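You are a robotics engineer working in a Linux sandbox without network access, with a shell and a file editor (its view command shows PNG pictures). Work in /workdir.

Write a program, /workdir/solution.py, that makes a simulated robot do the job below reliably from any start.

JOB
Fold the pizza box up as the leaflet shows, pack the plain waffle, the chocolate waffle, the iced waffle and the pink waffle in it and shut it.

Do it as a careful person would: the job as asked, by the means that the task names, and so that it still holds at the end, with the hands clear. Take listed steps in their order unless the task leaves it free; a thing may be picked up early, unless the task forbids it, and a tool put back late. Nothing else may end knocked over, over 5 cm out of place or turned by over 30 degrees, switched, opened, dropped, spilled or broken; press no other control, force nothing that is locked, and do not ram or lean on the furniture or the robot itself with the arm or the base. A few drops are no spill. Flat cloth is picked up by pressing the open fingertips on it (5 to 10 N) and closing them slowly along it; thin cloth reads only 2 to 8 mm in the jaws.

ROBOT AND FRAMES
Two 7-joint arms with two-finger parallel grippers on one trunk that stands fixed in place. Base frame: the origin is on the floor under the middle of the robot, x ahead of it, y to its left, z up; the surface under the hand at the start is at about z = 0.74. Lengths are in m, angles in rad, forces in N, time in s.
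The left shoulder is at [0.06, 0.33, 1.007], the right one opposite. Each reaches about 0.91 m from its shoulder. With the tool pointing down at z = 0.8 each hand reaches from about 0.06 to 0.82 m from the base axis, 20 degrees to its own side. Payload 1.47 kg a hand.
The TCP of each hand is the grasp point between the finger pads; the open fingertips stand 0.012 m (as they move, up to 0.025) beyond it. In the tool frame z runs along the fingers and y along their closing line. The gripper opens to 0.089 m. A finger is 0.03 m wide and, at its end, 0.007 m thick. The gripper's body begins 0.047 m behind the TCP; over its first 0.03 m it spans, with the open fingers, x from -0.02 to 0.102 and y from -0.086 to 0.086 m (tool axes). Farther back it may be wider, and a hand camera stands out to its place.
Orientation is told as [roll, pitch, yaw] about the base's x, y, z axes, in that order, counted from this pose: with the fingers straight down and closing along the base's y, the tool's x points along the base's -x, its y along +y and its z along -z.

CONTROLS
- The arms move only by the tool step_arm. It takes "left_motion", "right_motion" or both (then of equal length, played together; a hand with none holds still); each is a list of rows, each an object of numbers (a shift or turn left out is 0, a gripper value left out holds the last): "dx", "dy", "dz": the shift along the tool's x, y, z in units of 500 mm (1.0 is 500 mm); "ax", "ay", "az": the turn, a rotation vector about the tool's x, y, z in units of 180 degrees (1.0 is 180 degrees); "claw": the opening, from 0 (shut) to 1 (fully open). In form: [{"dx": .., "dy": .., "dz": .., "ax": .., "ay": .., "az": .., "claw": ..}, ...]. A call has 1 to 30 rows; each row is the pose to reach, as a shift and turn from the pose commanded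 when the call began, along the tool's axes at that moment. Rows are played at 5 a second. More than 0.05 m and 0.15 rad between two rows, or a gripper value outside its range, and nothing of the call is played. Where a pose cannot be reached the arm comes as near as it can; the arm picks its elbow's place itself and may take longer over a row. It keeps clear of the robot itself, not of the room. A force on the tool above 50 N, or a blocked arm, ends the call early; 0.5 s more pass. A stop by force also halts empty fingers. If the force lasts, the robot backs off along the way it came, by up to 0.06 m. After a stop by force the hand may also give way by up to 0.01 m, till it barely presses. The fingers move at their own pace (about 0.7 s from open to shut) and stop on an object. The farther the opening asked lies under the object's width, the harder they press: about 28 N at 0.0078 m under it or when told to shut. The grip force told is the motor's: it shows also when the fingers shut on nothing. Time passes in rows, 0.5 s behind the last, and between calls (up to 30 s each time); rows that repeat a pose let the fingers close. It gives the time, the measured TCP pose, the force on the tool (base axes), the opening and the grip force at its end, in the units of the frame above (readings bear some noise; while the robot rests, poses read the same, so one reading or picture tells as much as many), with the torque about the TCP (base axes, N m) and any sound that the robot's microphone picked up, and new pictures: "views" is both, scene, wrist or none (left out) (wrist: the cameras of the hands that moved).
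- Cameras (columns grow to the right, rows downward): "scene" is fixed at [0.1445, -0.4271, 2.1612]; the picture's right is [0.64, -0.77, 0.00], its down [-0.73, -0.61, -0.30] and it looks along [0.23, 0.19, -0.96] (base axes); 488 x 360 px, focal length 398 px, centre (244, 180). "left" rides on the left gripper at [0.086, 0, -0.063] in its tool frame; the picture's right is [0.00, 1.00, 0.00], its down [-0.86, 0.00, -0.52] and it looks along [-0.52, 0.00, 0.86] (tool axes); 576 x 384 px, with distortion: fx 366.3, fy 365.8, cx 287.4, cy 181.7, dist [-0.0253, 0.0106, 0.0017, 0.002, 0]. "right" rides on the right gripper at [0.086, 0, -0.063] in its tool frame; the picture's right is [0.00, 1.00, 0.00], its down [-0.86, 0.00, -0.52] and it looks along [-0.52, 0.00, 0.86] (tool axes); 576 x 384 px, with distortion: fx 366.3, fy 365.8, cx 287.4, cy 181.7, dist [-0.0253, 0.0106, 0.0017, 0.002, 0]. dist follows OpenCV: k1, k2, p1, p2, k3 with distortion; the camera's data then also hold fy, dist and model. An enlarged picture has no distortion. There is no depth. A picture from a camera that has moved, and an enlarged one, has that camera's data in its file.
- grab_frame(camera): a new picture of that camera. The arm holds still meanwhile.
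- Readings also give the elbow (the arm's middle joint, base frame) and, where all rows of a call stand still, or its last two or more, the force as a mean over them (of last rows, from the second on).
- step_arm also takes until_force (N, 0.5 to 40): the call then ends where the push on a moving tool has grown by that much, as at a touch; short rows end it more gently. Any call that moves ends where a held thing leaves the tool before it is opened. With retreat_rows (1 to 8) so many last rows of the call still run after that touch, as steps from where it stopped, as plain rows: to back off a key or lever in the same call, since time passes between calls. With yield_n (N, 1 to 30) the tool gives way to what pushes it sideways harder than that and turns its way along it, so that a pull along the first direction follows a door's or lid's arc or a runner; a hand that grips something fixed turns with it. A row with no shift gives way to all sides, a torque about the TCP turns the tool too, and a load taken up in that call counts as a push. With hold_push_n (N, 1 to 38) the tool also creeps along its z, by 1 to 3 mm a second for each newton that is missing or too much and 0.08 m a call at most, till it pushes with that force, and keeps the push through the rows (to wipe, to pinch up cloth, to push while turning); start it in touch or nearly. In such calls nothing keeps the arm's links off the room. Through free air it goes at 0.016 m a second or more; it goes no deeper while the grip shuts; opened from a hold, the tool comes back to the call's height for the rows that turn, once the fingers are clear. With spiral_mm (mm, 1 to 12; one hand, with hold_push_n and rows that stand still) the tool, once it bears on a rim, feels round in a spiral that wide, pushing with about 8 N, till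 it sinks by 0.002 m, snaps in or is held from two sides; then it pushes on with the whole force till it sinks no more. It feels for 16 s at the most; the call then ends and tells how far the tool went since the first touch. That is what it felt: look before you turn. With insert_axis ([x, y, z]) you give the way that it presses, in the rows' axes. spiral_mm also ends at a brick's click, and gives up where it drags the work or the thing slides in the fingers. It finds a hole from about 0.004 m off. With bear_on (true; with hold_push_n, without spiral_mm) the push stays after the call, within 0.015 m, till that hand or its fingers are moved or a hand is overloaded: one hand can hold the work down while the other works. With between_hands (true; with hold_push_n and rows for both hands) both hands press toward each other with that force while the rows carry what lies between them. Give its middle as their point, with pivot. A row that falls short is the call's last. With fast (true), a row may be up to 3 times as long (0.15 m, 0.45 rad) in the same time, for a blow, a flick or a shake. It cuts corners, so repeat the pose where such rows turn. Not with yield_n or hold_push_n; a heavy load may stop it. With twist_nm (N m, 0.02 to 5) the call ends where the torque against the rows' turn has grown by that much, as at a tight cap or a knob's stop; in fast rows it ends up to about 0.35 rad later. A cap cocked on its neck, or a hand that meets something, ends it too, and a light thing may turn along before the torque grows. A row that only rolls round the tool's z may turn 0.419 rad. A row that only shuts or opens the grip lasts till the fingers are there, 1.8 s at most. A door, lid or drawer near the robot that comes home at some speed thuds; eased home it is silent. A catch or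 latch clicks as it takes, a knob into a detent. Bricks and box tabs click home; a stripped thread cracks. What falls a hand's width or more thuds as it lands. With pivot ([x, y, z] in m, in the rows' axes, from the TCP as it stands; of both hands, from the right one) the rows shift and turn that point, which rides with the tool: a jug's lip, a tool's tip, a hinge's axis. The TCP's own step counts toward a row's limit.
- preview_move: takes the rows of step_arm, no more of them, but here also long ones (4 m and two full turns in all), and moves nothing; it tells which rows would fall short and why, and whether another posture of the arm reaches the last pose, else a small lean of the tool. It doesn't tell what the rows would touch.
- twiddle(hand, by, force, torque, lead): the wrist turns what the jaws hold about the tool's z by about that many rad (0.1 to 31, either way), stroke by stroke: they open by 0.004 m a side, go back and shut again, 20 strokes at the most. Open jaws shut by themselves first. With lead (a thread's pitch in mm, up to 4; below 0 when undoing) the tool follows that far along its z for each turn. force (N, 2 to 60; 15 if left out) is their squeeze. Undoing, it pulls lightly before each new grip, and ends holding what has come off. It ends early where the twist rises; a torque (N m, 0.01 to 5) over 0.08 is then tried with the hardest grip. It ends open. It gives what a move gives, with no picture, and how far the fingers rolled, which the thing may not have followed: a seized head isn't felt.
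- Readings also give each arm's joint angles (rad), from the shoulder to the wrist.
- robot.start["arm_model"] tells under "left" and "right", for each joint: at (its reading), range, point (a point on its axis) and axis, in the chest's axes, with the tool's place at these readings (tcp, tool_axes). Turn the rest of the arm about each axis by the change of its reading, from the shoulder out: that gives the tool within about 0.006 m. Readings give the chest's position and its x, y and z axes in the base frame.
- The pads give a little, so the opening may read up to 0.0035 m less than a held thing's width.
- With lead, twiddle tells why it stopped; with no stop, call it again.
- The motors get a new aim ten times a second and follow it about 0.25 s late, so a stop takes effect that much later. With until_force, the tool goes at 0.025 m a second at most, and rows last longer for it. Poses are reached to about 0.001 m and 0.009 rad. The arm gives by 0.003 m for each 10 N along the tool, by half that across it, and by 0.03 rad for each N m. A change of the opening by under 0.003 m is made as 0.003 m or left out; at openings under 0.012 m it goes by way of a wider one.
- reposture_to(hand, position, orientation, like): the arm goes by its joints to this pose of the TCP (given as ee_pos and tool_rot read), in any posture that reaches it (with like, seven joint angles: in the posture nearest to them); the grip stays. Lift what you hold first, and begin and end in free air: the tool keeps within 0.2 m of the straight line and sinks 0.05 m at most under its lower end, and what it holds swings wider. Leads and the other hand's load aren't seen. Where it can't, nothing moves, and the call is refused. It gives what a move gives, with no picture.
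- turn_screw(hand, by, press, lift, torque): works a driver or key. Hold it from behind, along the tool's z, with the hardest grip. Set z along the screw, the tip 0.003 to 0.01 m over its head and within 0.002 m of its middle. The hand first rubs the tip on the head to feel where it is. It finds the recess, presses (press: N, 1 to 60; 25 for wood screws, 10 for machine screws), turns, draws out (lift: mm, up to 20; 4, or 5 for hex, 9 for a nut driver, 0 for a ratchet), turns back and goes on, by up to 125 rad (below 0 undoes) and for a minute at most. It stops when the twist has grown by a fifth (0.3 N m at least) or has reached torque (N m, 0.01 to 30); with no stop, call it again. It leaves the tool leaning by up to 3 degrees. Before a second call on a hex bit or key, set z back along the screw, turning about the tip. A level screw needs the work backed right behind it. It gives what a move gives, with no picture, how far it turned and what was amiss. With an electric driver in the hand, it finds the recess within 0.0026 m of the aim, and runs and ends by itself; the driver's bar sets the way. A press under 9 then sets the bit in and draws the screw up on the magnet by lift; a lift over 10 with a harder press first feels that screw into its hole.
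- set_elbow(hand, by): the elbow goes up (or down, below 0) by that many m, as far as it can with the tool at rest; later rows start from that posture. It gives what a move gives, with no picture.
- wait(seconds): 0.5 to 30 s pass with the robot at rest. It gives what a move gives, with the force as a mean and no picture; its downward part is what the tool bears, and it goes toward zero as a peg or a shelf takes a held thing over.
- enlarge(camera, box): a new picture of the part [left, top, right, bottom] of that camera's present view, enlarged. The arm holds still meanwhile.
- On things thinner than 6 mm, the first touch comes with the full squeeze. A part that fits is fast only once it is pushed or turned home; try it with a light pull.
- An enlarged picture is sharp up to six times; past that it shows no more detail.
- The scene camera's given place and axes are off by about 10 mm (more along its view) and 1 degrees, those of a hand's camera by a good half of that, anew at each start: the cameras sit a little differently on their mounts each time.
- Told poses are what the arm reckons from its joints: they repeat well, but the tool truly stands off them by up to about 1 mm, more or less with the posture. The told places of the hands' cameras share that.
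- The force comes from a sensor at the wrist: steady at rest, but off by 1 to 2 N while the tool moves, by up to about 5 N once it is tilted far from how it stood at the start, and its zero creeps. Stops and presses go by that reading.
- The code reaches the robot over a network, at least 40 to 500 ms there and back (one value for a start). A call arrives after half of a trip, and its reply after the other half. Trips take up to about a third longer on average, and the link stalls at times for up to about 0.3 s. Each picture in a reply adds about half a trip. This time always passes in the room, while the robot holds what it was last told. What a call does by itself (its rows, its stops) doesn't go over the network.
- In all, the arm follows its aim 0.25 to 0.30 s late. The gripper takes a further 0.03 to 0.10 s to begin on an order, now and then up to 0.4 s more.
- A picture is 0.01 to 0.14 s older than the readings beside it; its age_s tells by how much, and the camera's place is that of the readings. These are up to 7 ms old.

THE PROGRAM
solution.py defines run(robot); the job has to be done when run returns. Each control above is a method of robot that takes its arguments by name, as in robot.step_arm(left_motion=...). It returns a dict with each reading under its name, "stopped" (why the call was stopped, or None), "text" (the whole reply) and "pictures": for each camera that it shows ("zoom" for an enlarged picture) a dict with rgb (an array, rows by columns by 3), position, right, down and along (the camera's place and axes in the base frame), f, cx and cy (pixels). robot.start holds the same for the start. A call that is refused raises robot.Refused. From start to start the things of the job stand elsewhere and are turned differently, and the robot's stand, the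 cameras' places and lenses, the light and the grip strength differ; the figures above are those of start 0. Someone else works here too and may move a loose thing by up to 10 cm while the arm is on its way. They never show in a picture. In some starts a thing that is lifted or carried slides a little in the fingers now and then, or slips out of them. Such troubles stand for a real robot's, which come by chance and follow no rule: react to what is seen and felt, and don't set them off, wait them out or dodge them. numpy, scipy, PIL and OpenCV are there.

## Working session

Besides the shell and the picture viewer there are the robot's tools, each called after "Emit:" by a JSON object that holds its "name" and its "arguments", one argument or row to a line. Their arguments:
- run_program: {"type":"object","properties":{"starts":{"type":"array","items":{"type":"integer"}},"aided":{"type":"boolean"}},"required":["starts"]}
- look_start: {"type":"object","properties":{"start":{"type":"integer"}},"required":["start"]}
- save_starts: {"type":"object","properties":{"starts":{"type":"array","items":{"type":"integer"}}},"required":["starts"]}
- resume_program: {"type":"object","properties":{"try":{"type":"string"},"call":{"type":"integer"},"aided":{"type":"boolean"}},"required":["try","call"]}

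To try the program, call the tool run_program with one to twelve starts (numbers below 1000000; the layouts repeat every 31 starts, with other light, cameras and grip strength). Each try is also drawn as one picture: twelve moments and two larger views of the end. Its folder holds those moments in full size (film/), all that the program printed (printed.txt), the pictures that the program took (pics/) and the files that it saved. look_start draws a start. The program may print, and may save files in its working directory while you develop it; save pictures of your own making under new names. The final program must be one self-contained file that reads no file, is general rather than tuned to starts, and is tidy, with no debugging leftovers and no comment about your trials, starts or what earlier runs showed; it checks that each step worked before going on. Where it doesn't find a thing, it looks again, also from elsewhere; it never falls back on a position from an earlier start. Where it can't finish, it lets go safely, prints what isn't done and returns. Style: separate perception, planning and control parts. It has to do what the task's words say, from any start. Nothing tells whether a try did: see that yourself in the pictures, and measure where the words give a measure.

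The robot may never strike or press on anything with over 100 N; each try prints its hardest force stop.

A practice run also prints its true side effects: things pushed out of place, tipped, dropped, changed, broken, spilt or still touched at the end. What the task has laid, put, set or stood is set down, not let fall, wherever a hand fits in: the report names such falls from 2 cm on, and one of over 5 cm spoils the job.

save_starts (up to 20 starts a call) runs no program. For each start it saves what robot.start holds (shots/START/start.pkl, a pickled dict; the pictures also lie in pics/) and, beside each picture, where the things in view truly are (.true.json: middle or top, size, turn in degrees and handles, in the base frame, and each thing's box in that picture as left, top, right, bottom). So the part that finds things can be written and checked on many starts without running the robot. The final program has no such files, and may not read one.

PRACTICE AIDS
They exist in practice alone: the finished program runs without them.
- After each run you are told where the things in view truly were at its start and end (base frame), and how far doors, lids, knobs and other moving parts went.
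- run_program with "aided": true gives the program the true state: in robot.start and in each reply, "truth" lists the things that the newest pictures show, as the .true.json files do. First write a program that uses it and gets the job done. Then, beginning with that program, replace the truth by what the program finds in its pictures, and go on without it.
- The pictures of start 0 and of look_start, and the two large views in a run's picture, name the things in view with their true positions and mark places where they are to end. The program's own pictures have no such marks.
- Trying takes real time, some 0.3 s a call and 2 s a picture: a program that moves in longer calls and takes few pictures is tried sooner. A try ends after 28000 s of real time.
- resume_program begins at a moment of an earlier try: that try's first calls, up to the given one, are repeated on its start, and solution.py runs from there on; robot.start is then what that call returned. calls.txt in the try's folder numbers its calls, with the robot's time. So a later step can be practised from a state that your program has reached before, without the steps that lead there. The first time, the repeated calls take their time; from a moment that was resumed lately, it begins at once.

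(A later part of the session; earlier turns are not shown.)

Emit:
{"name": "run_program", "arguments": {
  "starts": [1147,1149,1151,1154,1157,1158,1159,1162,1173,1174,1164,1148],
  "aided": true
}}

```text
start 1147: the program ran to its end; ended at 909 s after 421 calls; force stops 0; side effects: none; picture: runs/096_start1147/film.png
truly, at the start (base frame, m): pizza box middle [0.458, -0.267, 0.741], turned 155.0 degrees; plain waffle middle [0.629, 0.235, 0.757], turned 160.0 degrees; pizza box inside top [0.458, -0.268, 0.743], turned 155.0 degrees; chocolate waffle middle [0.71, 0.2, 0.757], turned 155.0 degrees; iced waffle middle [0.58, 0.12, 0.757], turned 153.0 degrees; pink waffle middle [0.661, 0.085, 0.757], turned 159.0 degrees; pizza box left side middle [0.572, -0.32, 0.741], turned to 0.0 degrees (shut 90.0, open 0.0); pizza box left front ear middle [0.628, -0.2, 0.741], turned to -0.0 degrees (shut 90.0, open 0.0); pizza box front wall middle [0.513, -0.148, 0.741], turned to -0.0 degrees (shut 90.0, open 0.0); pizza box left back ear middle [0.517, -0.438, 0.741], turned to 0.0 degrees (shut 90.0, open 0.0); pizza box leaflet middle [0.833, -0.257, 0.873], turned -94.0 degrees; pizza box wall top middle [0.525, -0.123, 0.741], turned to 0.0 degrees (shut 90.0, open 0.0); pizza box inner wall middle [0.536, -0.099, 0.741], turned to 0.0 degrees (shut 90.0, open 0.0); pizza box back wall middle [0.403, -0.385, 0.741], turned to -0.0 degrees (shut 90.0, open 0.0); waffle board middle [0.645, 0.16, 0.744], turned 157.0 degrees; pizza box right side middle [0.344, -0.214, 0.741], turned to 0.0 degrees (shut 90.0, open 0.0)
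truly, at the end (base frame, m): pizza box inside top [0.399, -0.076, 0.743], turned -173.0 degrees; pizza box back wall middle [0.412, -0.181, 0.766], turned to 87.4 degrees (shut 90.0, open 0.0); pizza box left back ear middle [0.485, -0.168, 0.766], turned to 89.4 degrees (shut 90.0, open 0.0)
truly, parts that move: pizza box left side turns from 90 (shut) to 0 (open) degrees: 0 at the start, 0 to 161.6 on the way, 89.8 at the end; pizza box left front ear turns from 90 (shut) to 0 (open) degrees: -0 at the start, -78.9 to 164.5 on the way, 89.6 at the end; pizza box front wall turns from 90 (shut) to 0 (open) degrees: -0 at the start, -0 to 90.7 on the way, 89.4 at the end; pizza box left back ear turns from 90 (shut) to 0 (open) degrees: 0 at the start, -78.9 to 170.9 on the way, 89.4 at the end; pizza box wall top turns from 90 (shut) to 0 (open) degrees: 0 at the start, 0 to 96.8 on the way, 90.2 at the end; pizza box inner wall turns from 90 (shut) to 0 (open) degrees: 0 at the start, 0 to 108.3 on the way, 89 at the end; pizza box back wall turns from 90 (shut) to 0 (open) degrees: -0 at the start, -0 to 90.5 on the way, 87.4 at the end; pizza box right side turns from 90 (shut) to 0 (open) degrees: 0 at the start, 0 to 162.2 on the way, 90.3 at the end
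trying again: the pink waffle isn't held by its middle
done: the box is folded, packed and shut

start 1149: the program ran to its end; ended at 851 s after 383 calls; force stops 0; side effects: none; picture: runs/096_start1149/film.png
truly, at the start (base frame, m): pizza box middle [0.555, -0.076, 0.741], turned 176.0 degrees; plain waffle middle [0.663, 0.303, 0.757], turned 93.0 degrees; pizza box inside top [0.555, -0.077, 0.743], turned 176.0 degrees; chocolate waffle middle [0.663, 0.215, 0.757], turned 88.0 degrees; iced waffle middle [0.538, 0.303, 0.757], turned 86.0 degrees; pink waffle middle [0.538, 0.215, 0.757], turned 92.0 degrees; pizza box right side middle [0.43, -0.068, 0.741], turned to 0.0 degrees (shut 90.0, open 0.0); pizza box right back ear middle [0.422, -0.198, 0.741], turned to 0.0 degrees (shut 90.0, open 0.0); pizza box right front ear middle [0.438, 0.064, 0.741], turned to -0.0 degrees (shut 90.0, open 0.0); pizza box back wall middle [0.547, -0.206, 0.741], turned to -0.0 degrees (shut 90.0, open 0.0); pizza box front wall middle [0.564, 0.055, 0.741], turned to -0.0 degrees (shut 90.0, open 0.0); pizza box wall top middle [0.565, 0.082, 0.741], turned to 0.0 degrees (shut 90.0, open 0.0); pizza box right lid wing middle [0.423, -0.327, 0.741], turned to 0.0 degrees (shut 90.0, open 0.0); waffle board middle [0.6, 0.259, 0.744], turned 90.0 degrees; pizza box inner wall middle [0.567, 0.109, 0.741], turned to 0.0 degrees (shut 90.0, open 0.0); pizza box left side middle [0.681, -0.084, 0.741], turned to 0.0 degrees (shut 90.0, open 0.0)
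truly, at the end (base frame, m): pizza box middle [0.468, -0.096, 0.741], turned -180.0 degrees; pizza box inside top [0.468, -0.097, 0.743], turned -180.0 degrees; pizza box back wall middle [0.469, -0.203, 0.766], turned to 87.4 degrees (shut 90.0, open 0.0); pizza box left back ear middle [0.543, -0.199, 0.766], turned to 89.4 degrees (shut 90.0, open 0.0); waffle board middle [0.6, 0.259, 0.744], turned 90.0 degrees
truly, parts that move: pizza box right side turns from 90 (shut) to 0 (open) degrees: 0 at the start, 0 to 161.7 on the way, 90.2 at the end; pizza box right back ear turns from 90 (shut) to 0 (open) degrees: 0 at the start, -78.9 to 170.1 on the way, 89.4 at the end; pizza box right front ear turns from 90 (shut) to 0 (open) degrees: -0 at the start, -78.9 to 166.1 on the way, 89.6 at the end; pizza box back wall turns from 90 (shut) to 0 (open) degrees: -0 at the start, -0.1 to 90.5 on the way, 87.4 at the end; pizza box front wall turns from 90 (shut) to 0 (open) degrees: -0 at the start, -0 to 90.6 on the way, 89.4 at the end; pizza box wall top turns from 90 (shut) to 0 (open) degrees: 0 at the start, 0 to 96.4 on the way, 90.6 at the end; pizza box right lid wing turns from 90 (shut) to 0 (open) degrees: 0 at the start, 0 to 172 on the way, 96.3 at the end; pizza box inner wall turns from 90 (shut) to 0 (open) degrees: 0 at the start, 0 to 108.2 on the way, 88.6 at the end
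done: the box is folded, packed and shut

start 1151: the program ran to its end; ended at 800 s after 308 calls; force stops 6, the hardest at 53 N; side effects: none; picture: runs/096_start1151/film.png
truly, at the start (base frame, m): pizza box middle [0.553, -0.24, 0.741], turned 165.0 degrees; plain waffle middle [0.534, 0.178, 0.757], turned -120.0 degrees; pizza box inside top [0.553, -0.242, 0.743], turned 165.0 degrees; chocolate waffle middle [0.582, 0.252, 0.757], turned -125.0 degrees; iced waffle middle [0.639, 0.11, 0.757], turned -127.0 degrees; pink waffle middle [0.687, 0.184, 0.757], turned -121.0 degrees; pizza box right side middle [0.432, -0.209, 0.741], turned to 0.0 degrees (shut 90.0, open 0.0); pizza box right front ear middle [0.465, -0.08, 0.741], turned to -0.0 degrees (shut 90.0, open 0.0); pizza box front wall middle [0.586, -0.114, 0.741], turned to -0.0 degrees (shut 90.0, open 0.0); pizza box wall top middle [0.593, -0.087, 0.741], turned to 0.0 degrees (shut 90.0, open 0.0); pizza box right back ear middle [0.399, -0.335, 0.741], turned to 0.0 degrees (shut 90.0, open 0.0); pizza box inner wall middle [0.6, -0.061, 0.741], turned to 0.0 degrees (shut 90.0, open 0.0); waffle board middle [0.61, 0.181, 0.744], turned -123.0 degrees; pizza box back wall middle [0.52, -0.367, 0.741], turned to -0.0 degrees (shut 90.0, open 0.0); pizza box left side middle [0.675, -0.272, 0.741], turned to 0.0 degrees (shut 90.0, open 0.0); pizza box left front ear middle [0.708, -0.144, 0.741], turned to -0.0 degrees (shut 90.0, open 0.0)
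truly, at the end (base frame, m): pizza box middle [0.487, -0.238, 0.741], turned -180.0 degrees; plain waffle middle [0.534, 0.178, 0.757], turned -120.0 degrees; pizza box inside top [0.487, -0.24, 0.743], turned -180.0 degrees; chocolate waffle middle [0.582, 0.252, 0.757], turned -125.0 degrees; iced waffle middle [0.639, 0.11, 0.757], turned -127.0 degrees; pink waffle middle [0.687, 0.184, 0.757], turned -121.0 degrees; pizza box right back ear middle [0.368, -0.363, 0.765], turned to -39.4 degrees (shut 90.0, open 0.0); pizza box lid middle [0.489, -0.494, 0.742], turned to -0.0 degrees (shut 90.0, open 0.0); pizza box back wall middle [0.488, -0.369, 0.742], turned to 0.0 degrees (shut 90.0, open 0.0); pizza box right lid wing middle [0.373, -0.498, 0.742], turned to 0.0 degrees (shut 90.0, open 0.0); pizza box left back ear middle [0.607, -0.361, 0.765], turned to -39.8 degrees (shut 90.0, open 0.0); pizza box left lid wing middle [0.605, -0.497, 0.742], turned to 0.0 degrees (shut 90.0, open 0.0); pizza box right side middle [0.385, -0.239, 0.766], turned to 88.2 degrees (shut 90.0, open 0.0); pizza box lid flap middle [0.489, -0.615, 0.741], turned to 0.0 degrees (shut 90.0, open 0.0); pizza box left side middle [0.589, -0.238, 0.766], turned to 88.9 degrees (shut 90.0, open 0.0); pizza box inner wall middle [0.486, -0.122, 0.799], turned to 37.4 degrees (shut 90.0, open 0.0)
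truly, parts that move: pizza box right side turns from 90 (shut) to 0 (open) degrees: 0 at the start, 0 to 161.8 on the way, 88.2 at the end; pizza box right front ear turns from 90 (shut) to 0 (open) degrees: -0 at the start, -78.9 to 165.3 on the way, 88.9 at the end; pizza box front wall turns from 90 (shut) to 0 (open) degrees: -0 at the start, -0 to 90.9 on the way, 50.3 at the end; pizza box wall top turns from 90 (shut) to 0 (open) degrees: 0 at the start, 0 to 96.8 on the way, 55.4 at the end; pizza box right back ear turns from 90 (shut) to 0 (open) degrees: 0 at the start, -78.9 to 0.1 on the way, -39.4 at the end; pizza box inner wall turns from 90 (shut) to 0 (open) degrees: 0 at the start, 0 to 62 on the way, 37.4 at the end; pizza box back wall turns from 90 (shut) to 0 (open) degrees: -0 at the start, -0.2 to -0 on the way, 0 at the end; pizza box left side turns from 90 (shut) to 0 (open) degrees: 0 at the start, 0 to 161.6 on the way, 88.9 at the end
trying again: a move was stopped in row 9 (right hand): the force on the tool passed its limit at 50 N (the readings are from after the stop); the commanded pose is now the measured one
trying again: a move was stopped in row 13 (left hand): the force on the tool passed its limit at 53 N (the readings are from after the stop); the commanded pose is now the measured one
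trying again: a move was stopped in row 16 (left hand): the force on the tool passed its limit at 53 N (the readings are from after the stop); the commanded pose is now the measured one
trying again: a move was stopped in row 15 (left hand): the force on the tool passed its limit at 51 N (the readings are from after the stop); the commanded pose is now the measured one
trying again: a move was stopped in row 14 (left hand): the force on the tool passed its limit at 51 N (the readings are from after the stop); the commanded pose is now the measured one
trying again: a move was stopped in row 14 (left hand): the force on the tool passed its limit at 53 N (the readings are from after the stop); the commanded pose is now the measured one
giving up, since the front wall won't fold. Not done: the front wall isn't folded; the near back ear isn't folded; the far back ear isn't folded; the lid's edge isn't folded; the back wall isn't folded; the near wing isn't folded; the far wing isn't folded; the lid isn't folded; the plain waffle isn't packed; the chocolate waffle isn't packed; the iced waffle isn't packed; the pink waffle isn't packed; the box isn't shut.

start 1154: the program ran to its end; ended at 705 s after 286 calls; force stops 5, the hardest at 56 N; side effects: none; picture: runs/096_start1154/film.png
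truly, at the start (base frame, m): pizza box middle [0.562, -0.055, 0.741], turned 168.0 degrees; plain waffle middle [0.658, 0.388, 0.757], turned 79.0 degrees; pizza box inside top [0.561, -0.057, 0.743], turned 168.0 degrees; chocolate waffle middle [0.638, 0.303, 0.757], turned 74.0 degrees; iced waffle middle [0.537, 0.418, 0.757], turned 72.0 degrees; pink waffle middle [0.516, 0.332, 0.757], turned 78.0 degrees; pizza box right side middle [0.439, -0.028, 0.741], turned to 0.0 degrees (shut 90.0, open 0.0); pizza box right back ear middle [0.411, -0.155, 0.741], turned to 0.0 degrees (shut 90.0, open 0.0); pizza box right front ear middle [0.468, 0.101, 0.741], turned to -0.0 degrees (shut 90.0, open 0.0); pizza box back wall middle [0.534, -0.183, 0.741], turned to -0.0 degrees (shut 90.0, open 0.0); pizza box front wall middle [0.59, 0.072, 0.741], turned to -0.0 degrees (shut 90.0, open 0.0); waffle board middle [0.587, 0.36, 0.744], turned 76.0 degrees; pizza box wall top middle [0.596, 0.099, 0.741], turned to 0.0 degrees (shut 90.0, open 0.0); pizza box right lid wing middle [0.393, -0.284, 0.741], turned to 0.0 degrees (shut 90.0, open 0.0); pizza box inner wall middle [0.602, 0.125, 0.741], turned to 0.0 degrees (shut 90.0, open 0.0); pizza box lid middle [0.507, -0.306, 0.741], turned to 0.0 degrees (shut 90.0, open 0.0)
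truly, at the end (base frame, m): pizza box middle [0.47, 0.021, 0.741], turned -166.0 degrees; plain waffle middle [0.658, 0.388, 0.757], turned 79.0 degrees; pizza box inside top [0.471, 0.02, 0.743], turned -166.0 degrees; chocolate waffle middle [0.638, 0.303, 0.757], turned 74.0 degrees; iced waffle middle [0.537, 0.418, 0.757], turned 72.0 degrees; pink waffle middle [0.516, 0.332, 0.757], turned 78.0 degrees; pizza box lid flap middle [0.562, -0.345, 0.742], turned to 0.0 degrees (shut 90.0, open 0.0); waffle board middle [0.587, 0.36, 0.744], turned 76.0 degrees; pizza box right lid wing middle [0.421, -0.259, 0.742], turned to 0.0 degrees (shut 90.0, open 0.0); pizza box lid middle [0.533, -0.227, 0.742], turned to -0.0 degrees (shut 90.0, open 0.0)
truly, parts that move: pizza box right side turns from 90 (shut) to 0 (open) degrees: 0 at the start, 0 to 161.6 on the way, 87.4 at the end; pizza box right back ear turns from 90 (shut) to 0 (open) degrees: 0 at the start, -78.9 to 0 on the way, -39.1 at the end; pizza box right front ear turns from 90 (shut) to 0 (open) degrees: -0 at the start, -78.9 to 164.4 on the way, 85.3 at the end; pizza box back wall turns from 90 (shut) to 0 (open) degrees: -0 at the start, -0.1 to 0.8 on the way, 0 at the end; pizza box front wall turns from 90 (shut) to 0 (open) degrees: -0 at the start, -0.1 to 90.5 on the way, 51.9 at the end; pizza box wall top turns from 90 (shut) to 0 (open) degrees: 0 at the start, 0 to 25.9 on the way, 10.5 at the end; pizza box right lid wing turns from 90 (shut) to 0 (open) degrees: 0 at the start, 0 to 0 on the way, 0 at the end; pizza box inner wall turns from 90 (shut) to 0 (open) degrees: 0 at the start, 0 to 133.3 on the way, 78.9 at the end
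trying again: a move was stopped in row 10 (left hand): the force on the tool passed its limit at 53 N (the readings are from after the stop); the commanded pose is now the measured one
trying again: a move was stopped in row 11 (left hand): the force on the tool passed its limit at 52 N (the readings are from after the stop); the commanded pose is now the measured one
trying again: a move was stopped in row 12 (left hand): the force on the tool passed its limit at 55 N (the readings are from after the stop); the commanded pose is now the measured one
trying again: a move was stopped in row 10 (left hand): the force on the tool passed its limit at 54 N (the readings are from after the stop); the commanded pose is now the measured one
trying again: a move was stopped in row 11 (left hand): the force on the tool passed its limit at 56 N (the readings are from after the stop); the commanded pose is now the measured one
giving up, since the front wall won't fold. Not done: the front wall isn't folded; the near back ear isn't folded; the far back ear isn't folded; the lid's edge isn't folded; the back wall isn't folded; the near wing isn't folded; the far wing isn't folded; the lid isn't folded; the plain waffle isn't packed; the chocolate waffle isn't packed; the iced waffle isn't packed; the pink waffle isn't packed; the box isn't shut.

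start 1157: the program ran to its end; ended at 792 s after 371 calls; force stops 0; side effects: none; picture: runs/096_start1157/film.png
truly, at the start (base frame, m): pizza box middle [0.565, -0.108, 0.741], turned -177.0 degrees; plain waffle middle [0.585, 0.347, 0.757], turned 157.0 degrees; pizza box inside top [0.566, -0.11, 0.743], turned -177.0 degrees; chocolate waffle middle [0.664, 0.308, 0.757], turned 152.0 degrees; iced waffle middle [0.53, 0.235, 0.757], turned 150.0 degrees; pink waffle middle [0.608, 0.196, 0.757], turned 156.0 degrees; pizza box right side middle [0.44, -0.114, 0.741], turned to 0.0 degrees (shut 90.0, open 0.0); pizza box right back ear middle [0.446, -0.244, 0.741], turned to 0.0 degrees (shut 90.0, open 0.0); pizza box right front ear middle [0.434, 0.018, 0.741], turned to -0.0 degrees (shut 90.0, open 0.0); pizza box back wall middle [0.571, -0.239, 0.741], turned to -0.0 degrees (shut 90.0, open 0.0); pizza box front wall middle [0.56, 0.022, 0.741], turned to -0.0 degrees (shut 90.0, open 0.0); pizza box wall top middle [0.559, 0.05, 0.741], turned to 0.0 degrees (shut 90.0, open 0.0); pizza box right lid wing middle [0.461, -0.373, 0.741], turned to 0.0 degrees (shut 90.0, open 0.0); pizza box inner wall middle [0.557, 0.076, 0.741], turned to 0.0 degrees (shut 90.0, open 0.0); pizza box left side middle [0.691, -0.103, 0.741], turned to 0.0 degrees (shut 90.0, open 0.0); pizza box lid middle [0.577, -0.364, 0.741], turned to 0.0 degrees (shut 90.0, open 0.0)
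truly, at the end (base frame, m): pizza box middle [0.506, -0.019, 0.741], turned -173.0 degrees; pizza box inside top [0.507, -0.02, 0.743], turned -173.0 degrees; waffle board middle [0.597, 0.272, 0.744], turned 154.0 degrees
truly, parts that move: pizza box right side turns from 90 (shut) to 0 (open) degrees: 0 at the start, 0 to 161.6 on the way, 89.9 at the end; pizza box right back ear turns from 90 (shut) to 0 (open) degrees: 0 at the start, -78.9 to 170.3 on the way, 89.4 at the end; pizza box right front ear turns from 90 (shut) to 0 (open) degrees: -0 at the start, -78.9 to 164.5 on the way, 89.6 at the end; pizza box back wall turns from 90 (shut) to 0 (open) degrees: -0 at the start, -0.2 to 90.5 on the way, 87.4 at the end; pizza box front wall turns from 90 (shut) to 0 (open) degrees: -0 at the start, -0 to 90.8 on the way, 89.4 at the end; pizza box wall top turns from 90 (shut) to 0 (open) degrees: 0 at the start, 0 to 96.1 on the way, 90.5 at the end; pizza box right lid wing turns from 90 (shut) to 0 (open) degrees: 0 at the start, 0 to 172 on the way, 95.4 at the end; pizza box inner wall turns from 90 (shut) to 0 (open) degrees: 0 at the start, 0 to 108.3 on the way, 88.7 at the end
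done: the box is folded, packed and shut

start 1158: the program ran to its end; ended at 984 s after 443 calls; force stops 0; side effects: none; picture: runs/096_start1158/film.png
truly, at the start (base frame, m): pizza box middle [0.59, -0.181, 0.741], turned -168.0 degrees; plain waffle middle [0.683, 0.238, 0.757], turned 65.0 degrees; pizza box inside top [0.59, -0.183, 0.743], turned -168.0 degrees; chocolate waffle middle [0.642, 0.16, 0.757], turned 60.0 degrees; iced waffle middle [0.573, 0.297, 0.757], turned 58.0 degrees; pink waffle middle [0.531, 0.219, 0.757], turned 64.0 degrees; pizza box right side middle [0.467, -0.208, 0.741], turned to 0.0 degrees (shut 90.0, open 0.0); pizza box right front ear middle [0.439, -0.079, 0.741], turned to -0.0 degrees (shut 90.0, open 0.0); pizza box front wall middle [0.562, -0.053, 0.741], turned to -0.0 degrees (shut 90.0, open 0.0); pizza box right back ear middle [0.495, -0.335, 0.741], turned to 0.0 degrees (shut 90.0, open 0.0); pizza box wall top middle [0.556, -0.027, 0.741], turned to 0.0 degrees (shut 90.0, open 0.0); pizza box inner wall middle [0.55, 0.0, 0.741], turned to 0.0 degrees (shut 90.0, open 0.0); pizza box back wall middle [0.618, -0.309, 0.741], turned to -0.0 degrees (shut 90.0, open 0.0); pizza box left side middle [0.713, -0.154, 0.741], turned to 0.0 degrees (shut 90.0, open 0.0); waffle board middle [0.607, 0.228, 0.744], turned 62.0 degrees; pizza box left front ear middle [0.684, -0.025, 0.741], turned to -0.0 degrees (shut 90.0, open 0.0)
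truly, at the end (base frame, m): pizza box inside top [0.503, -0.021, 0.743], turned -173.0 degrees; waffle board middle [0.607, 0.228, 0.744], turned 62.0 degrees
truly, parts that move: pizza box right side turns from 90 (shut) to 0 (open) degrees: 0 at the start, 0 to 161.7 on the way, 90.2 at the end; pizza box right front ear turns from 90 (shut) to 0 (open) degrees: -0 at the start, -78.9 to 164.1 on the way, 89.6 at the end; pizza box front wall turns from 90 (shut) to 0 (open) degrees: -0 at the start, -0.1 to 90.5 on the way, 89.4 at the end; pizza box right back ear turns from 90 (shut) to 0 (open) degrees: 0 at the start, -78.9 to 169.4 on the way, 89.4 at the end; pizza box wall top turns from 90 (shut) to 0 (open) degrees: 0 at the start, 0 to 96.6 on the way, 90.8 at the end; pizza box inner wall turns from 90 (shut) to 0 (open) degrees: 0 at the start, 0 to 108.1 on the way, 88.4 at the end; pizza box back wall turns from 90 (shut) to 0 (open) degrees: -0 at the start, -0 to 90.5 on the way, 87.4 at the end; pizza box left side turns from 90 (shut) to 0 (open) degrees: 0 at the start, 0 to 161.6 on the way, 89.8 at the end
trying again: a finger met something beside the plain waffle
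done: the box is folded, packed and shut

start 1159: the program ran to its end; ended at 825 s after 380 calls; force stops 0; side effects: none; picture: runs/096_start1159/film.png
truly, at the start (base frame, m): pizza box middle [0.578, -0.081, 0.741], turned 167.0 degrees; plain waffle middle [0.463, 0.358, 0.757], turned -158.0 degrees; pizza box inside top [0.577, -0.082, 0.743], turned 167.0 degrees; chocolate waffle middle [0.547, 0.386, 0.757], turned -163.0 degrees; iced waffle middle [0.503, 0.239, 0.757], turned -165.0 degrees; pink waffle middle [0.586, 0.267, 0.757], turned -159.0 degrees; pizza box right side middle [0.456, -0.052, 0.741], turned to 0.0 degrees (shut 90.0, open 0.0); pizza box right back ear middle [0.426, -0.179, 0.741], turned to 0.0 degrees (shut 90.0, open 0.0); waffle board middle [0.525, 0.312, 0.744], turned -161.0 degrees; pizza box right front ear middle [0.486, 0.077, 0.741], turned to -0.0 degrees (shut 90.0, open 0.0); pizza box back wall middle [0.548, -0.208, 0.741], turned to -0.0 degrees (shut 90.0, open 0.0); pizza box right lid wing middle [0.406, -0.307, 0.741], turned to 0.0 degrees (shut 90.0, open 0.0); pizza box front wall middle [0.608, 0.047, 0.741], turned to -0.0 degrees (shut 90.0, open 0.0); pizza box wall top middle [0.614, 0.073, 0.741], turned to 0.0 degrees (shut 90.0, open 0.0); pizza box inner wall middle [0.62, 0.1, 0.741], turned to 0.0 degrees (shut 90.0, open 0.0); pizza box lid middle [0.519, -0.33, 0.741], turned to 0.0 degrees (shut 90.0, open 0.0)
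truly, at the end (base frame, m): pizza box middle [0.467, 0.001, 0.741], turned -166.0 degrees; pizza box inside top [0.467, -0.001, 0.743], turned -166.0 degrees; waffle board middle [0.525, 0.312, 0.744], turned -161.0 degrees
truly, parts that move: pizza box right side turns from 90 (shut) to 0 (open) degrees: 0 at the start, 0 to 161.6 on the way, 90.2 at the end; pizza box right back ear turns from 90 (shut) to 0 (open) degrees: 0 at the start, -78.9 to 172 on the way, 89.4 at the end; pizza box right front ear turns from 90 (shut) to 0 (open) degrees: -0 at the start, -78.9 to 166.6 on the way, 89.6 at the end; pizza box back wall turns from 90 (shut) to 0 (open) degrees: -0 at the start, -0 to 90.5 on the way, 87.4 at the end; pizza box right lid wing turns from 90 (shut) to 0 (open) degrees: 0 at the start, 0 to 172 on the way, 95.6 at the end; pizza box front wall turns from 90 (shut) to 0 (open) degrees: -0 at the start, -0 to 90.5 on the way, 89.4 at the end; pizza box wall top turns from 90 (shut) to 0 (open) degrees: 0 at the start, 0 to 96.5 on the way, 90.6 at the end; pizza box inner wall turns from 90 (shut) to 0 (open) degrees: 0 at the start, 0 to 108 on the way, 88.5 at the end
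done: the box is folded, packed and shut

start 1162: the program ran to its end; ended at 962 s after 392 calls; force stops 0; side effects: none; picture: runs/096_start1162/film.png
truly, at the start (base frame, m): pizza box middle [0.642, -0.12, 0.741], turned -176.0 degrees; plain waffle middle [0.72, 0.236, 0.757], turned 94.0 degrees; pizza box inside top [0.642, -0.121, 0.743], turned -176.0 degrees; chocolate waffle middle [0.721, 0.148, 0.757], turned 89.0 degrees; iced waffle middle [0.595, 0.234, 0.757], turned 87.0 degrees; pink waffle middle [0.596, 0.146, 0.757], turned 93.0 degrees; pizza box right side middle [0.517, -0.129, 0.741], turned to 0.0 degrees (shut 90.0, open 0.0); pizza box right front ear middle [0.507, 0.003, 0.741], turned to -0.0 degrees (shut 90.0, open 0.0); pizza box right back ear middle [0.527, -0.259, 0.741], turned to 0.0 degrees (shut 90.0, open 0.0); pizza box front wall middle [0.632, 0.011, 0.741], turned to -0.0 degrees (shut 90.0, open 0.0); pizza box wall top middle [0.63, 0.038, 0.741], turned to 0.0 degrees (shut 90.0, open 0.0); waffle board middle [0.658, 0.191, 0.744], turned 91.0 degrees; pizza box inner wall middle [0.628, 0.065, 0.741], turned to 0.0 degrees (shut 90.0, open 0.0); pizza box back wall middle [0.652, -0.25, 0.741], turned to -0.0 degrees (shut 90.0, open 0.0); pizza box right lid wing middle [0.547, -0.387, 0.741], turned to 0.0 degrees (shut 90.0, open 0.0); pizza box left side middle [0.768, -0.11, 0.741], turned to 0.0 degrees (shut 90.0, open 0.0)
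truly, at the end (base frame, m): pizza box middle [0.504, -0.057, 0.741], turned -173.0 degrees; pizza box inside top [0.504, -0.058, 0.743], turned -173.0 degrees; pizza box back wall middle [0.517, -0.164, 0.766], turned to 87.4 degrees (shut 90.0, open 0.0)
truly, parts that move: pizza box right side turns from 90 (shut) to 0 (open) degrees: 0 at the start, 0 to 161.8 on the way, 89.9 at the end; pizza box right front ear turns from 90 (shut) to 0 (open) degrees: -0 at the start, -78.9 to 166.5 on the way, 89.6 at the end; pizza box right back ear turns from 90 (shut) to 0 (open) degrees: 0 at the start, -78.9 to 171.8 on the way, 89.4 at the end; pizza box front wall turns from 90 (shut) to 0 (open) degrees: -0 at the start, -0 to 90.6 on the way, 89.4 at the end; pizza box wall top turns from 90 (shut) to 0 (open) degrees: 0 at the start, 0 to 96.3 on the way, 90.8 at the end; pizza box inner wall turns from 90 (shut) to 0 (open) degrees: 0 at the start, 0 to 108.5 on the way, 88.3 at the end; pizza box back wall turns from 90 (shut) to 0 (open) degrees: -0 at the start, -0 to 90.5 on the way, 87.4 at the end; pizza box right lid wing turns from 90 (shut) to 0 (open) degrees: 0 at the start, 0 to 172 on the way, 96.6 at the end
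done: the box is folded, packed and shut

start 1173: the program ran to its end; ended at 861 s after 324 calls; force stops 0; side effects: none; picture: runs/096_start1173/film.png
truly, at the start (base frame, m): pizza box middle [0.523, -0.247, 0.741], turned -164.0 degrees; plain waffle middle [0.533, 0.082, 0.757], turned -10.0 degrees; pizza box inside top [0.524, -0.248, 0.743], turned -164.0 degrees; chocolate waffle middle [0.447, 0.101, 0.757], turned -15.0 degrees; iced waffle middle [0.56, 0.204, 0.757], turned -17.0 degrees; pink waffle middle [0.475, 0.223, 0.757], turned -11.0 degrees; pizza box right front ear middle [0.367, -0.153, 0.741], turned to -0.0 degrees (shut 90.0, open 0.0); pizza box front wall middle [0.488, -0.121, 0.741], turned to -0.0 degrees (shut 90.0, open 0.0); pizza box wall top middle [0.481, -0.094, 0.741], turned to 0.0 degrees (shut 90.0, open 0.0); pizza box inner wall middle [0.474, -0.068, 0.741], turned to 0.0 degrees (shut 90.0, open 0.0); pizza box right side middle [0.402, -0.28, 0.741], turned to 0.0 degrees (shut 90.0, open 0.0); pizza box left front ear middle [0.609, -0.086, 0.741], turned to -0.0 degrees (shut 90.0, open 0.0); waffle board middle [0.504, 0.152, 0.744], turned -13.0 degrees; pizza box left side middle [0.644, -0.213, 0.741], turned to 0.0 degrees (shut 90.0, open 0.0); pizza box right back ear middle [0.437, -0.406, 0.741], turned to 0.0 degrees (shut 90.0, open 0.0); pizza box back wall middle [0.558, -0.373, 0.741], turned to -0.0 degrees (shut 90.0, open 0.0)
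truly, at the end (base frame, m): pizza box middle [0.488, -0.24, 0.742], turned -152.0 degrees; plain waffle middle [0.533, 0.082, 0.757], turned -10.0 degrees; pizza box inside top [0.488, -0.242, 0.743], turned -152.0 degrees; chocolate waffle middle [0.447, 0.101, 0.757], turned -15.0 degrees; iced waffle middle [0.56, 0.204, 0.757], turned -17.0 degrees; pink waffle middle [0.475, 0.223, 0.757], turned -11.0 degrees; pizza box right back ear middle [0.438, -0.407, 0.763], turned to -39.5 degrees (shut 90.0, open 0.0); pizza box right lid wing middle [0.506, -0.524, 0.742], turned to 1.0 degrees (shut 90.0, open 0.0); pizza box right side middle [0.395, -0.289, 0.765], turned to 82.1 degrees (shut 90.0, open 0.0); pizza box back wall middle [0.549, -0.356, 0.742], turned to 0.0 degrees (shut 90.0, open 0.0); pizza box lid middle [0.607, -0.467, 0.742], turned to -0.0 degrees (shut 90.0, open 0.0); pizza box left back ear middle [0.651, -0.294, 0.765], turned to -39.7 degrees (shut 90.0, open 0.0); pizza box lid flap middle [0.664, -0.574, 0.742], turned to 0.0 degrees (shut 90.0, open 0.0); pizza box left side middle [0.578, -0.192, 0.766], turned to 88.5 degrees (shut 90.0, open 0.0); pizza box right front ear middle [0.36, -0.172, 0.769], turned to 54.8 degrees (shut 90.0, open 0.0); pizza box left lid wing middle [0.711, -0.416, 0.742], turned to 0.1 degrees (shut 90.0, open 0.0)
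truly, parts that move: pizza box right front ear turns from 90 (shut) to 0 (open) degrees: -0 at the start, -78.9 to 94 on the way, 54.8 at the end; pizza box front wall turns from 90 (shut) to 0 (open) degrees: -0 at the start, -0 to 15.2 on the way, 1.3 at the end; pizza box wall top turns from 90 (shut) to 0 (open) degrees: 0 at the start, 0 to 14.4 on the way, 3.1 at the end; pizza box inner wall turns from 90 (shut) to 0 (open) degrees: 0 at the start, 0 to 51.5 on the way, 24.4 at the end; pizza box right side turns from 90 (shut) to 0 (open) degrees: 0 at the start, 0 to 161.7 on the way, 82.1 at the end; pizza box left front ear turns from 90 (shut) to 0 (open) degrees: -0 at the start, -78.9 to 166.4 on the way, 87.1 at the end; pizza box left side turns from 90 (shut) to 0 (open) degrees: 0 at the start, 0 to 161.5 on the way, 88.5 at the end; pizza box right back ear turns from 90 (shut) to 0 (open) degrees: 0 at the start, -78.9 to 0 on the way, -39.5 at the end
trying again: a move was stopped in row 4 (left hand): the arm was blocked (arm near the other arm); the commanded pose is now the measured one
trying again: a pose is out of reach
giving up, since the front wall won't fold. Not done: the front wall isn't folded; the near back ear isn't folded; the far back ear isn't folded; the lid's edge isn't folded; the back wall isn't folded; the near wing isn't folded; the far wing isn't folded; the lid isn't folded; the plain waffle isn't packed; the chocolate waffle isn't packed; the iced waffle isn't packed; the pink waffle isn't packed; the box isn't shut.

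start 1174: the program ran to its end; ended at 944 s after 420 calls; force stops 0; side effects: none; picture: runs/096_start1174/film.png
truly, at the start (base frame, m): pizza box middle [0.426, -0.229, 0.741], turned -173.0 degrees; plain waffle middle [0.554, 0.193, 0.757], turned 113.0 degrees; pizza box inside top [0.426, -0.231, 0.743], turned -173.0 degrees; chocolate waffle middle [0.585, 0.111, 0.757], turned 108.0 degrees; iced waffle middle [0.437, 0.15, 0.757], turned 106.0 degrees; pink waffle middle [0.467, 0.067, 0.757], turned 112.0 degrees; pizza box front wall middle [0.411, -0.099, 0.741], turned to -0.0 degrees (shut 90.0, open 0.0); pizza box wall top middle [0.408, -0.072, 0.741], turned to 0.0 degrees (shut 90.0, open 0.0); pizza box left side middle [0.551, -0.215, 0.741], turned to 0.0 degrees (shut 90.0, open 0.0); waffle board middle [0.511, 0.13, 0.744], turned 110.0 degrees; pizza box inner wall middle [0.405, -0.045, 0.741], turned to 0.0 degrees (shut 90.0, open 0.0); pizza box right side middle [0.301, -0.243, 0.741], turned to 0.0 degrees (shut 90.0, open 0.0); pizza box left front ear middle [0.535, -0.083, 0.741], turned to -0.0 degrees (shut 90.0, open 0.0); pizza box right front ear middle [0.286, -0.112, 0.741], turned to -0.0 degrees (shut 90.0, open 0.0); pizza box back wall middle [0.441, -0.359, 0.741], turned to -0.0 degrees (shut 90.0, open 0.0); pizza box left back ear middle [0.565, -0.344, 0.741], turned to 0.0 degrees (shut 90.0, open 0.0)
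truly, at the end (base frame, m): pizza box inside top [0.402, -0.158, 0.743], turned -166.0 degrees; pizza box back wall middle [0.427, -0.26, 0.766], turned to 87.5 degrees (shut 90.0, open 0.0); pizza box lid middle [0.403, -0.163, 0.786], turned to 94.3 degrees (shut 90.0, open 0.0); pizza box leaflet middle [0.793, -0.348, 0.873], turned -80.0 degrees; pizza box right lid wing middle [0.31, -0.183, 0.767], turned to 96.0 degrees (shut 90.0, open 0.0); pizza box left lid wing middle [0.494, -0.138, 0.767], turned to 97.6 degrees (shut 90.0, open 0.0); pizza box right side middle [0.303, -0.18, 0.766], turned to 89.7 degrees (shut 90.0, open 0.0)
truly, parts that move: pizza box front wall turns from 90 (shut) to 0 (open) degrees: -0 at the start, -0 to 90.9 on the way, 89.4 at the end; pizza box wall top turns from 90 (shut) to 0 (open) degrees: 0 at the start, 0 to 96.8 on the way, 91 at the end; pizza box left side turns from 90 (shut) to 0 (open) degrees: 0 at the start, 0 to 161.5 on the way, 90.1 at the end; pizza box inner wall turns from 90 (shut) to 0 (open) degrees: 0 at the start, 0 to 108.1 on the way, 88.2 at the end; pizza box right side turns from 90 (shut) to 0 (open) degrees: 0 at the start, 0 to 161.6 on the way, 89.7 at the end; pizza box left front ear turns from 90 (shut) to 0 (open) degrees: -0 at the start, -78.9 to 167.5 on the way, 89.6 at the end; pizza box right front ear turns from 90 (shut) to 0 (open) degrees: -0 at the start, -78.9 to 165.5 on the way, 89.6 at the end; pizza box back wall turns from 90 (shut) to 0 (open) degrees: -0 at the start, -0 to 90.5 on the way, 87.5 at the end
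done: the box is folded, packed and shut

start 1164: the program ran to its end; ended at 959 s after 440 calls; force stops 0; side effects: none; picture: runs/096_start1164/film.png
truly, at the start (base frame, m): pizza box middle [0.42, -0.226, 0.741], turned 159.0 degrees; plain waffle middle [0.571, 0.113, 0.757], turned -82.0 degrees; pizza box inside top [0.419, -0.228, 0.743], turned 159.0 degrees; chocolate waffle middle [0.563, 0.2, 0.757], turned -87.0 degrees; iced waffle middle [0.696, 0.124, 0.757], turned -89.0 degrees; pink waffle middle [0.688, 0.212, 0.757], turned -83.0 degrees; pizza box front wall middle [0.467, -0.105, 0.741], turned to -0.0 degrees (shut 90.0, open 0.0); pizza box wall top middle [0.477, -0.079, 0.741], turned to 0.0 degrees (shut 90.0, open 0.0); pizza box inner wall middle [0.487, -0.054, 0.741], turned to 0.0 degrees (shut 90.0, open 0.0); pizza box right side middle [0.303, -0.181, 0.741], turned to 0.0 degrees (shut 90.0, open 0.0); pizza box right front ear middle [0.351, -0.057, 0.741], turned to -0.0 degrees (shut 90.0, open 0.0); pizza box left side middle [0.537, -0.272, 0.741], turned to 0.0 degrees (shut 90.0, open 0.0); pizza box left front ear middle [0.585, -0.149, 0.741], turned to -0.0 degrees (shut 90.0, open 0.0); pizza box back wall middle [0.372, -0.348, 0.741], turned to -0.0 degrees (shut 90.0, open 0.0); pizza box right back ear middle [0.255, -0.302, 0.741], turned to 0.0 degrees (shut 90.0, open 0.0); pizza box left back ear middle [0.489, -0.393, 0.741], turned to 0.0 degrees (shut 90.0, open 0.0)
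truly, at the end (base frame, m): pizza box middle [0.415, -0.118, 0.741], turned 173.0 degrees; pizza box inside top [0.415, -0.119, 0.743], turned 173.0 degrees; pizza box left back ear middle [0.477, -0.229, 0.765], turned to 89.4 degrees (shut 90.0, open 0.0); pizza box back wall middle [0.402, -0.224, 0.766], turned to 87.4 degrees (shut 90.0, open 0.0); pizza box lid middle [0.415, -0.125, 0.789], turned to 92.8 degrees (shut 90.0, open 0.0); pizza box left lid wing middle [0.509, -0.133, 0.77], turned to 97.5 degrees (shut 90.0, open 0.0)
truly, parts that move: pizza box front wall turns from 90 (shut) to 0 (open) degrees: -0 at the start, -0.1 to 90.6 on the way, 89.4 at the end; pizza box wall top turns from 90 (shut) to 0 (open) degrees: 0 at the start, 0 to 96.3 on the way, 90.6 at the end; pizza box inner wall turns from 90 (shut) to 0 (open) degrees: 0 at the start, 0 to 107.6 on the way, 88.6 at the end; pizza box right side turns from 90 (shut) to 0 (open) degrees: 0 at the start, 0 to 161.6 on the way, 89.9 at the end; pizza box right front ear turns from 90 (shut) to 0 (open) degrees: -0 at the start, -78.9 to 163.1 on the way, 89.6 at the end; pizza box left side turns from 90 (shut) to 0 (open) degrees: 0 at the start, 0 to 162 on the way, 90.1 at the end; pizza box left front ear turns from 90 (shut) to 0 (open) degrees: -0 at the start, -78.9 to 165.4 on the way, 89.6 at the end; pizza box back wall turns from 90 (shut) to 0 (open) degrees: -0 at the start, -0.2 to 90.5 on the way, 87.4 at the end
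trying again: the pink waffle isn't in the fingers
done: the box is folded, packed and shut

start 1148: the program ran to its end; ended at 1071 s after 474 calls; force stops 0; side effects: none; picture: runs/096_start1148/film.png
truly, at the start (base frame, m): pizza box middle [0.472, -0.236, 0.741], turned -166.0 degrees; plain waffle middle [0.605, 0.126, 0.757], turned 36.0 degrees; pizza box inside top [0.472, -0.237, 0.743], turned -166.0 degrees; chocolate waffle middle [0.531, 0.078, 0.757], turned 31.0 degrees; iced waffle middle [0.537, 0.23, 0.757], turned 29.0 degrees; pink waffle middle [0.463, 0.182, 0.757], turned 35.0 degrees; waffle board middle [0.534, 0.154, 0.744], turned 33.0 degrees; pizza box front wall middle [0.441, -0.108, 0.741], turned to -0.0 degrees (shut 90.0, open 0.0); pizza box wall top middle [0.434, -0.082, 0.741], turned to 0.0 degrees (shut 90.0, open 0.0); pizza box inner wall middle [0.428, -0.056, 0.741], turned to 0.0 degrees (shut 90.0, open 0.0); pizza box right front ear middle [0.318, -0.137, 0.741], turned to -0.0 degrees (shut 90.0, open 0.0); pizza box right side middle [0.35, -0.265, 0.741], turned to 0.0 degrees (shut 90.0, open 0.0); pizza box left front ear middle [0.562, -0.077, 0.741], turned to -0.0 degrees (shut 90.0, open 0.0); pizza box left side middle [0.594, -0.206, 0.741], turned to 0.0 degrees (shut 90.0, open 0.0); pizza box back wall middle [0.503, -0.363, 0.741], turned to -0.0 degrees (shut 90.0, open 0.0); pizza box right back ear middle [0.381, -0.392, 0.741], turned to 0.0 degrees (shut 90.0, open 0.0)
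truly, at the end (base frame, m): pizza box middle [0.385, -0.117, 0.741], turned -173.0 degrees; pizza box inside top [0.386, -0.118, 0.743], turned -173.0 degrees; pizza box back wall middle [0.398, -0.224, 0.766], turned to 87.4 degrees (shut 90.0, open 0.0); pizza box left back ear middle [0.472, -0.21, 0.765], turned to 89.4 degrees (shut 90.0, open 0.0); pizza box leaflet middle [0.783, -0.3, 0.873], turned -79.0 degrees; pizza box lid middle [0.386, -0.124, 0.789], turned to 92.7 degrees (shut 90.0, open 0.0)
truly, parts that move: pizza box front wall turns from 90 (shut) to 0 (open) degrees: -0 at the start, -0 to 91.2 on the way, 89.4 at the end; pizza box wall top turns from 90 (shut) to 0 (open) degrees: 0 at the start, 0 to 96.9 on the way, 90.9 at the end; pizza box inner wall turns from 90 (shut) to 0 (open) degrees: 0 at the start, 0 to 108.1 on the way, 88.3 at the end; pizza box right front ear turns from 90 (shut) to 0 (open) degrees: -0 at the start, -78.9 to 165.5 on the way, 89.6 at the end; pizza box right side turns from 90 (shut) to 0 (open) degrees: 0 at the start, 0 to 161.6 on the way, 89.6 at the end; pizza box left front ear turns from 90 (shut) to 0 (open) degrees: -0 at the start, -78.9 to 167.1 on the way, 89.6 at the end; pizza box left side turns from 90 (shut) to 0 (open) degrees: 0 at the start, 0 to 161.5 on the way, 90.4 at the end; pizza box back wall turns from 90 (shut) to 0 (open) degrees: -0 at the start, -0 to 90.5 on the way, 87.4 at the end
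trying again: the pink waffle isn't in the fingers
done: the box is folded, packed and shut
```

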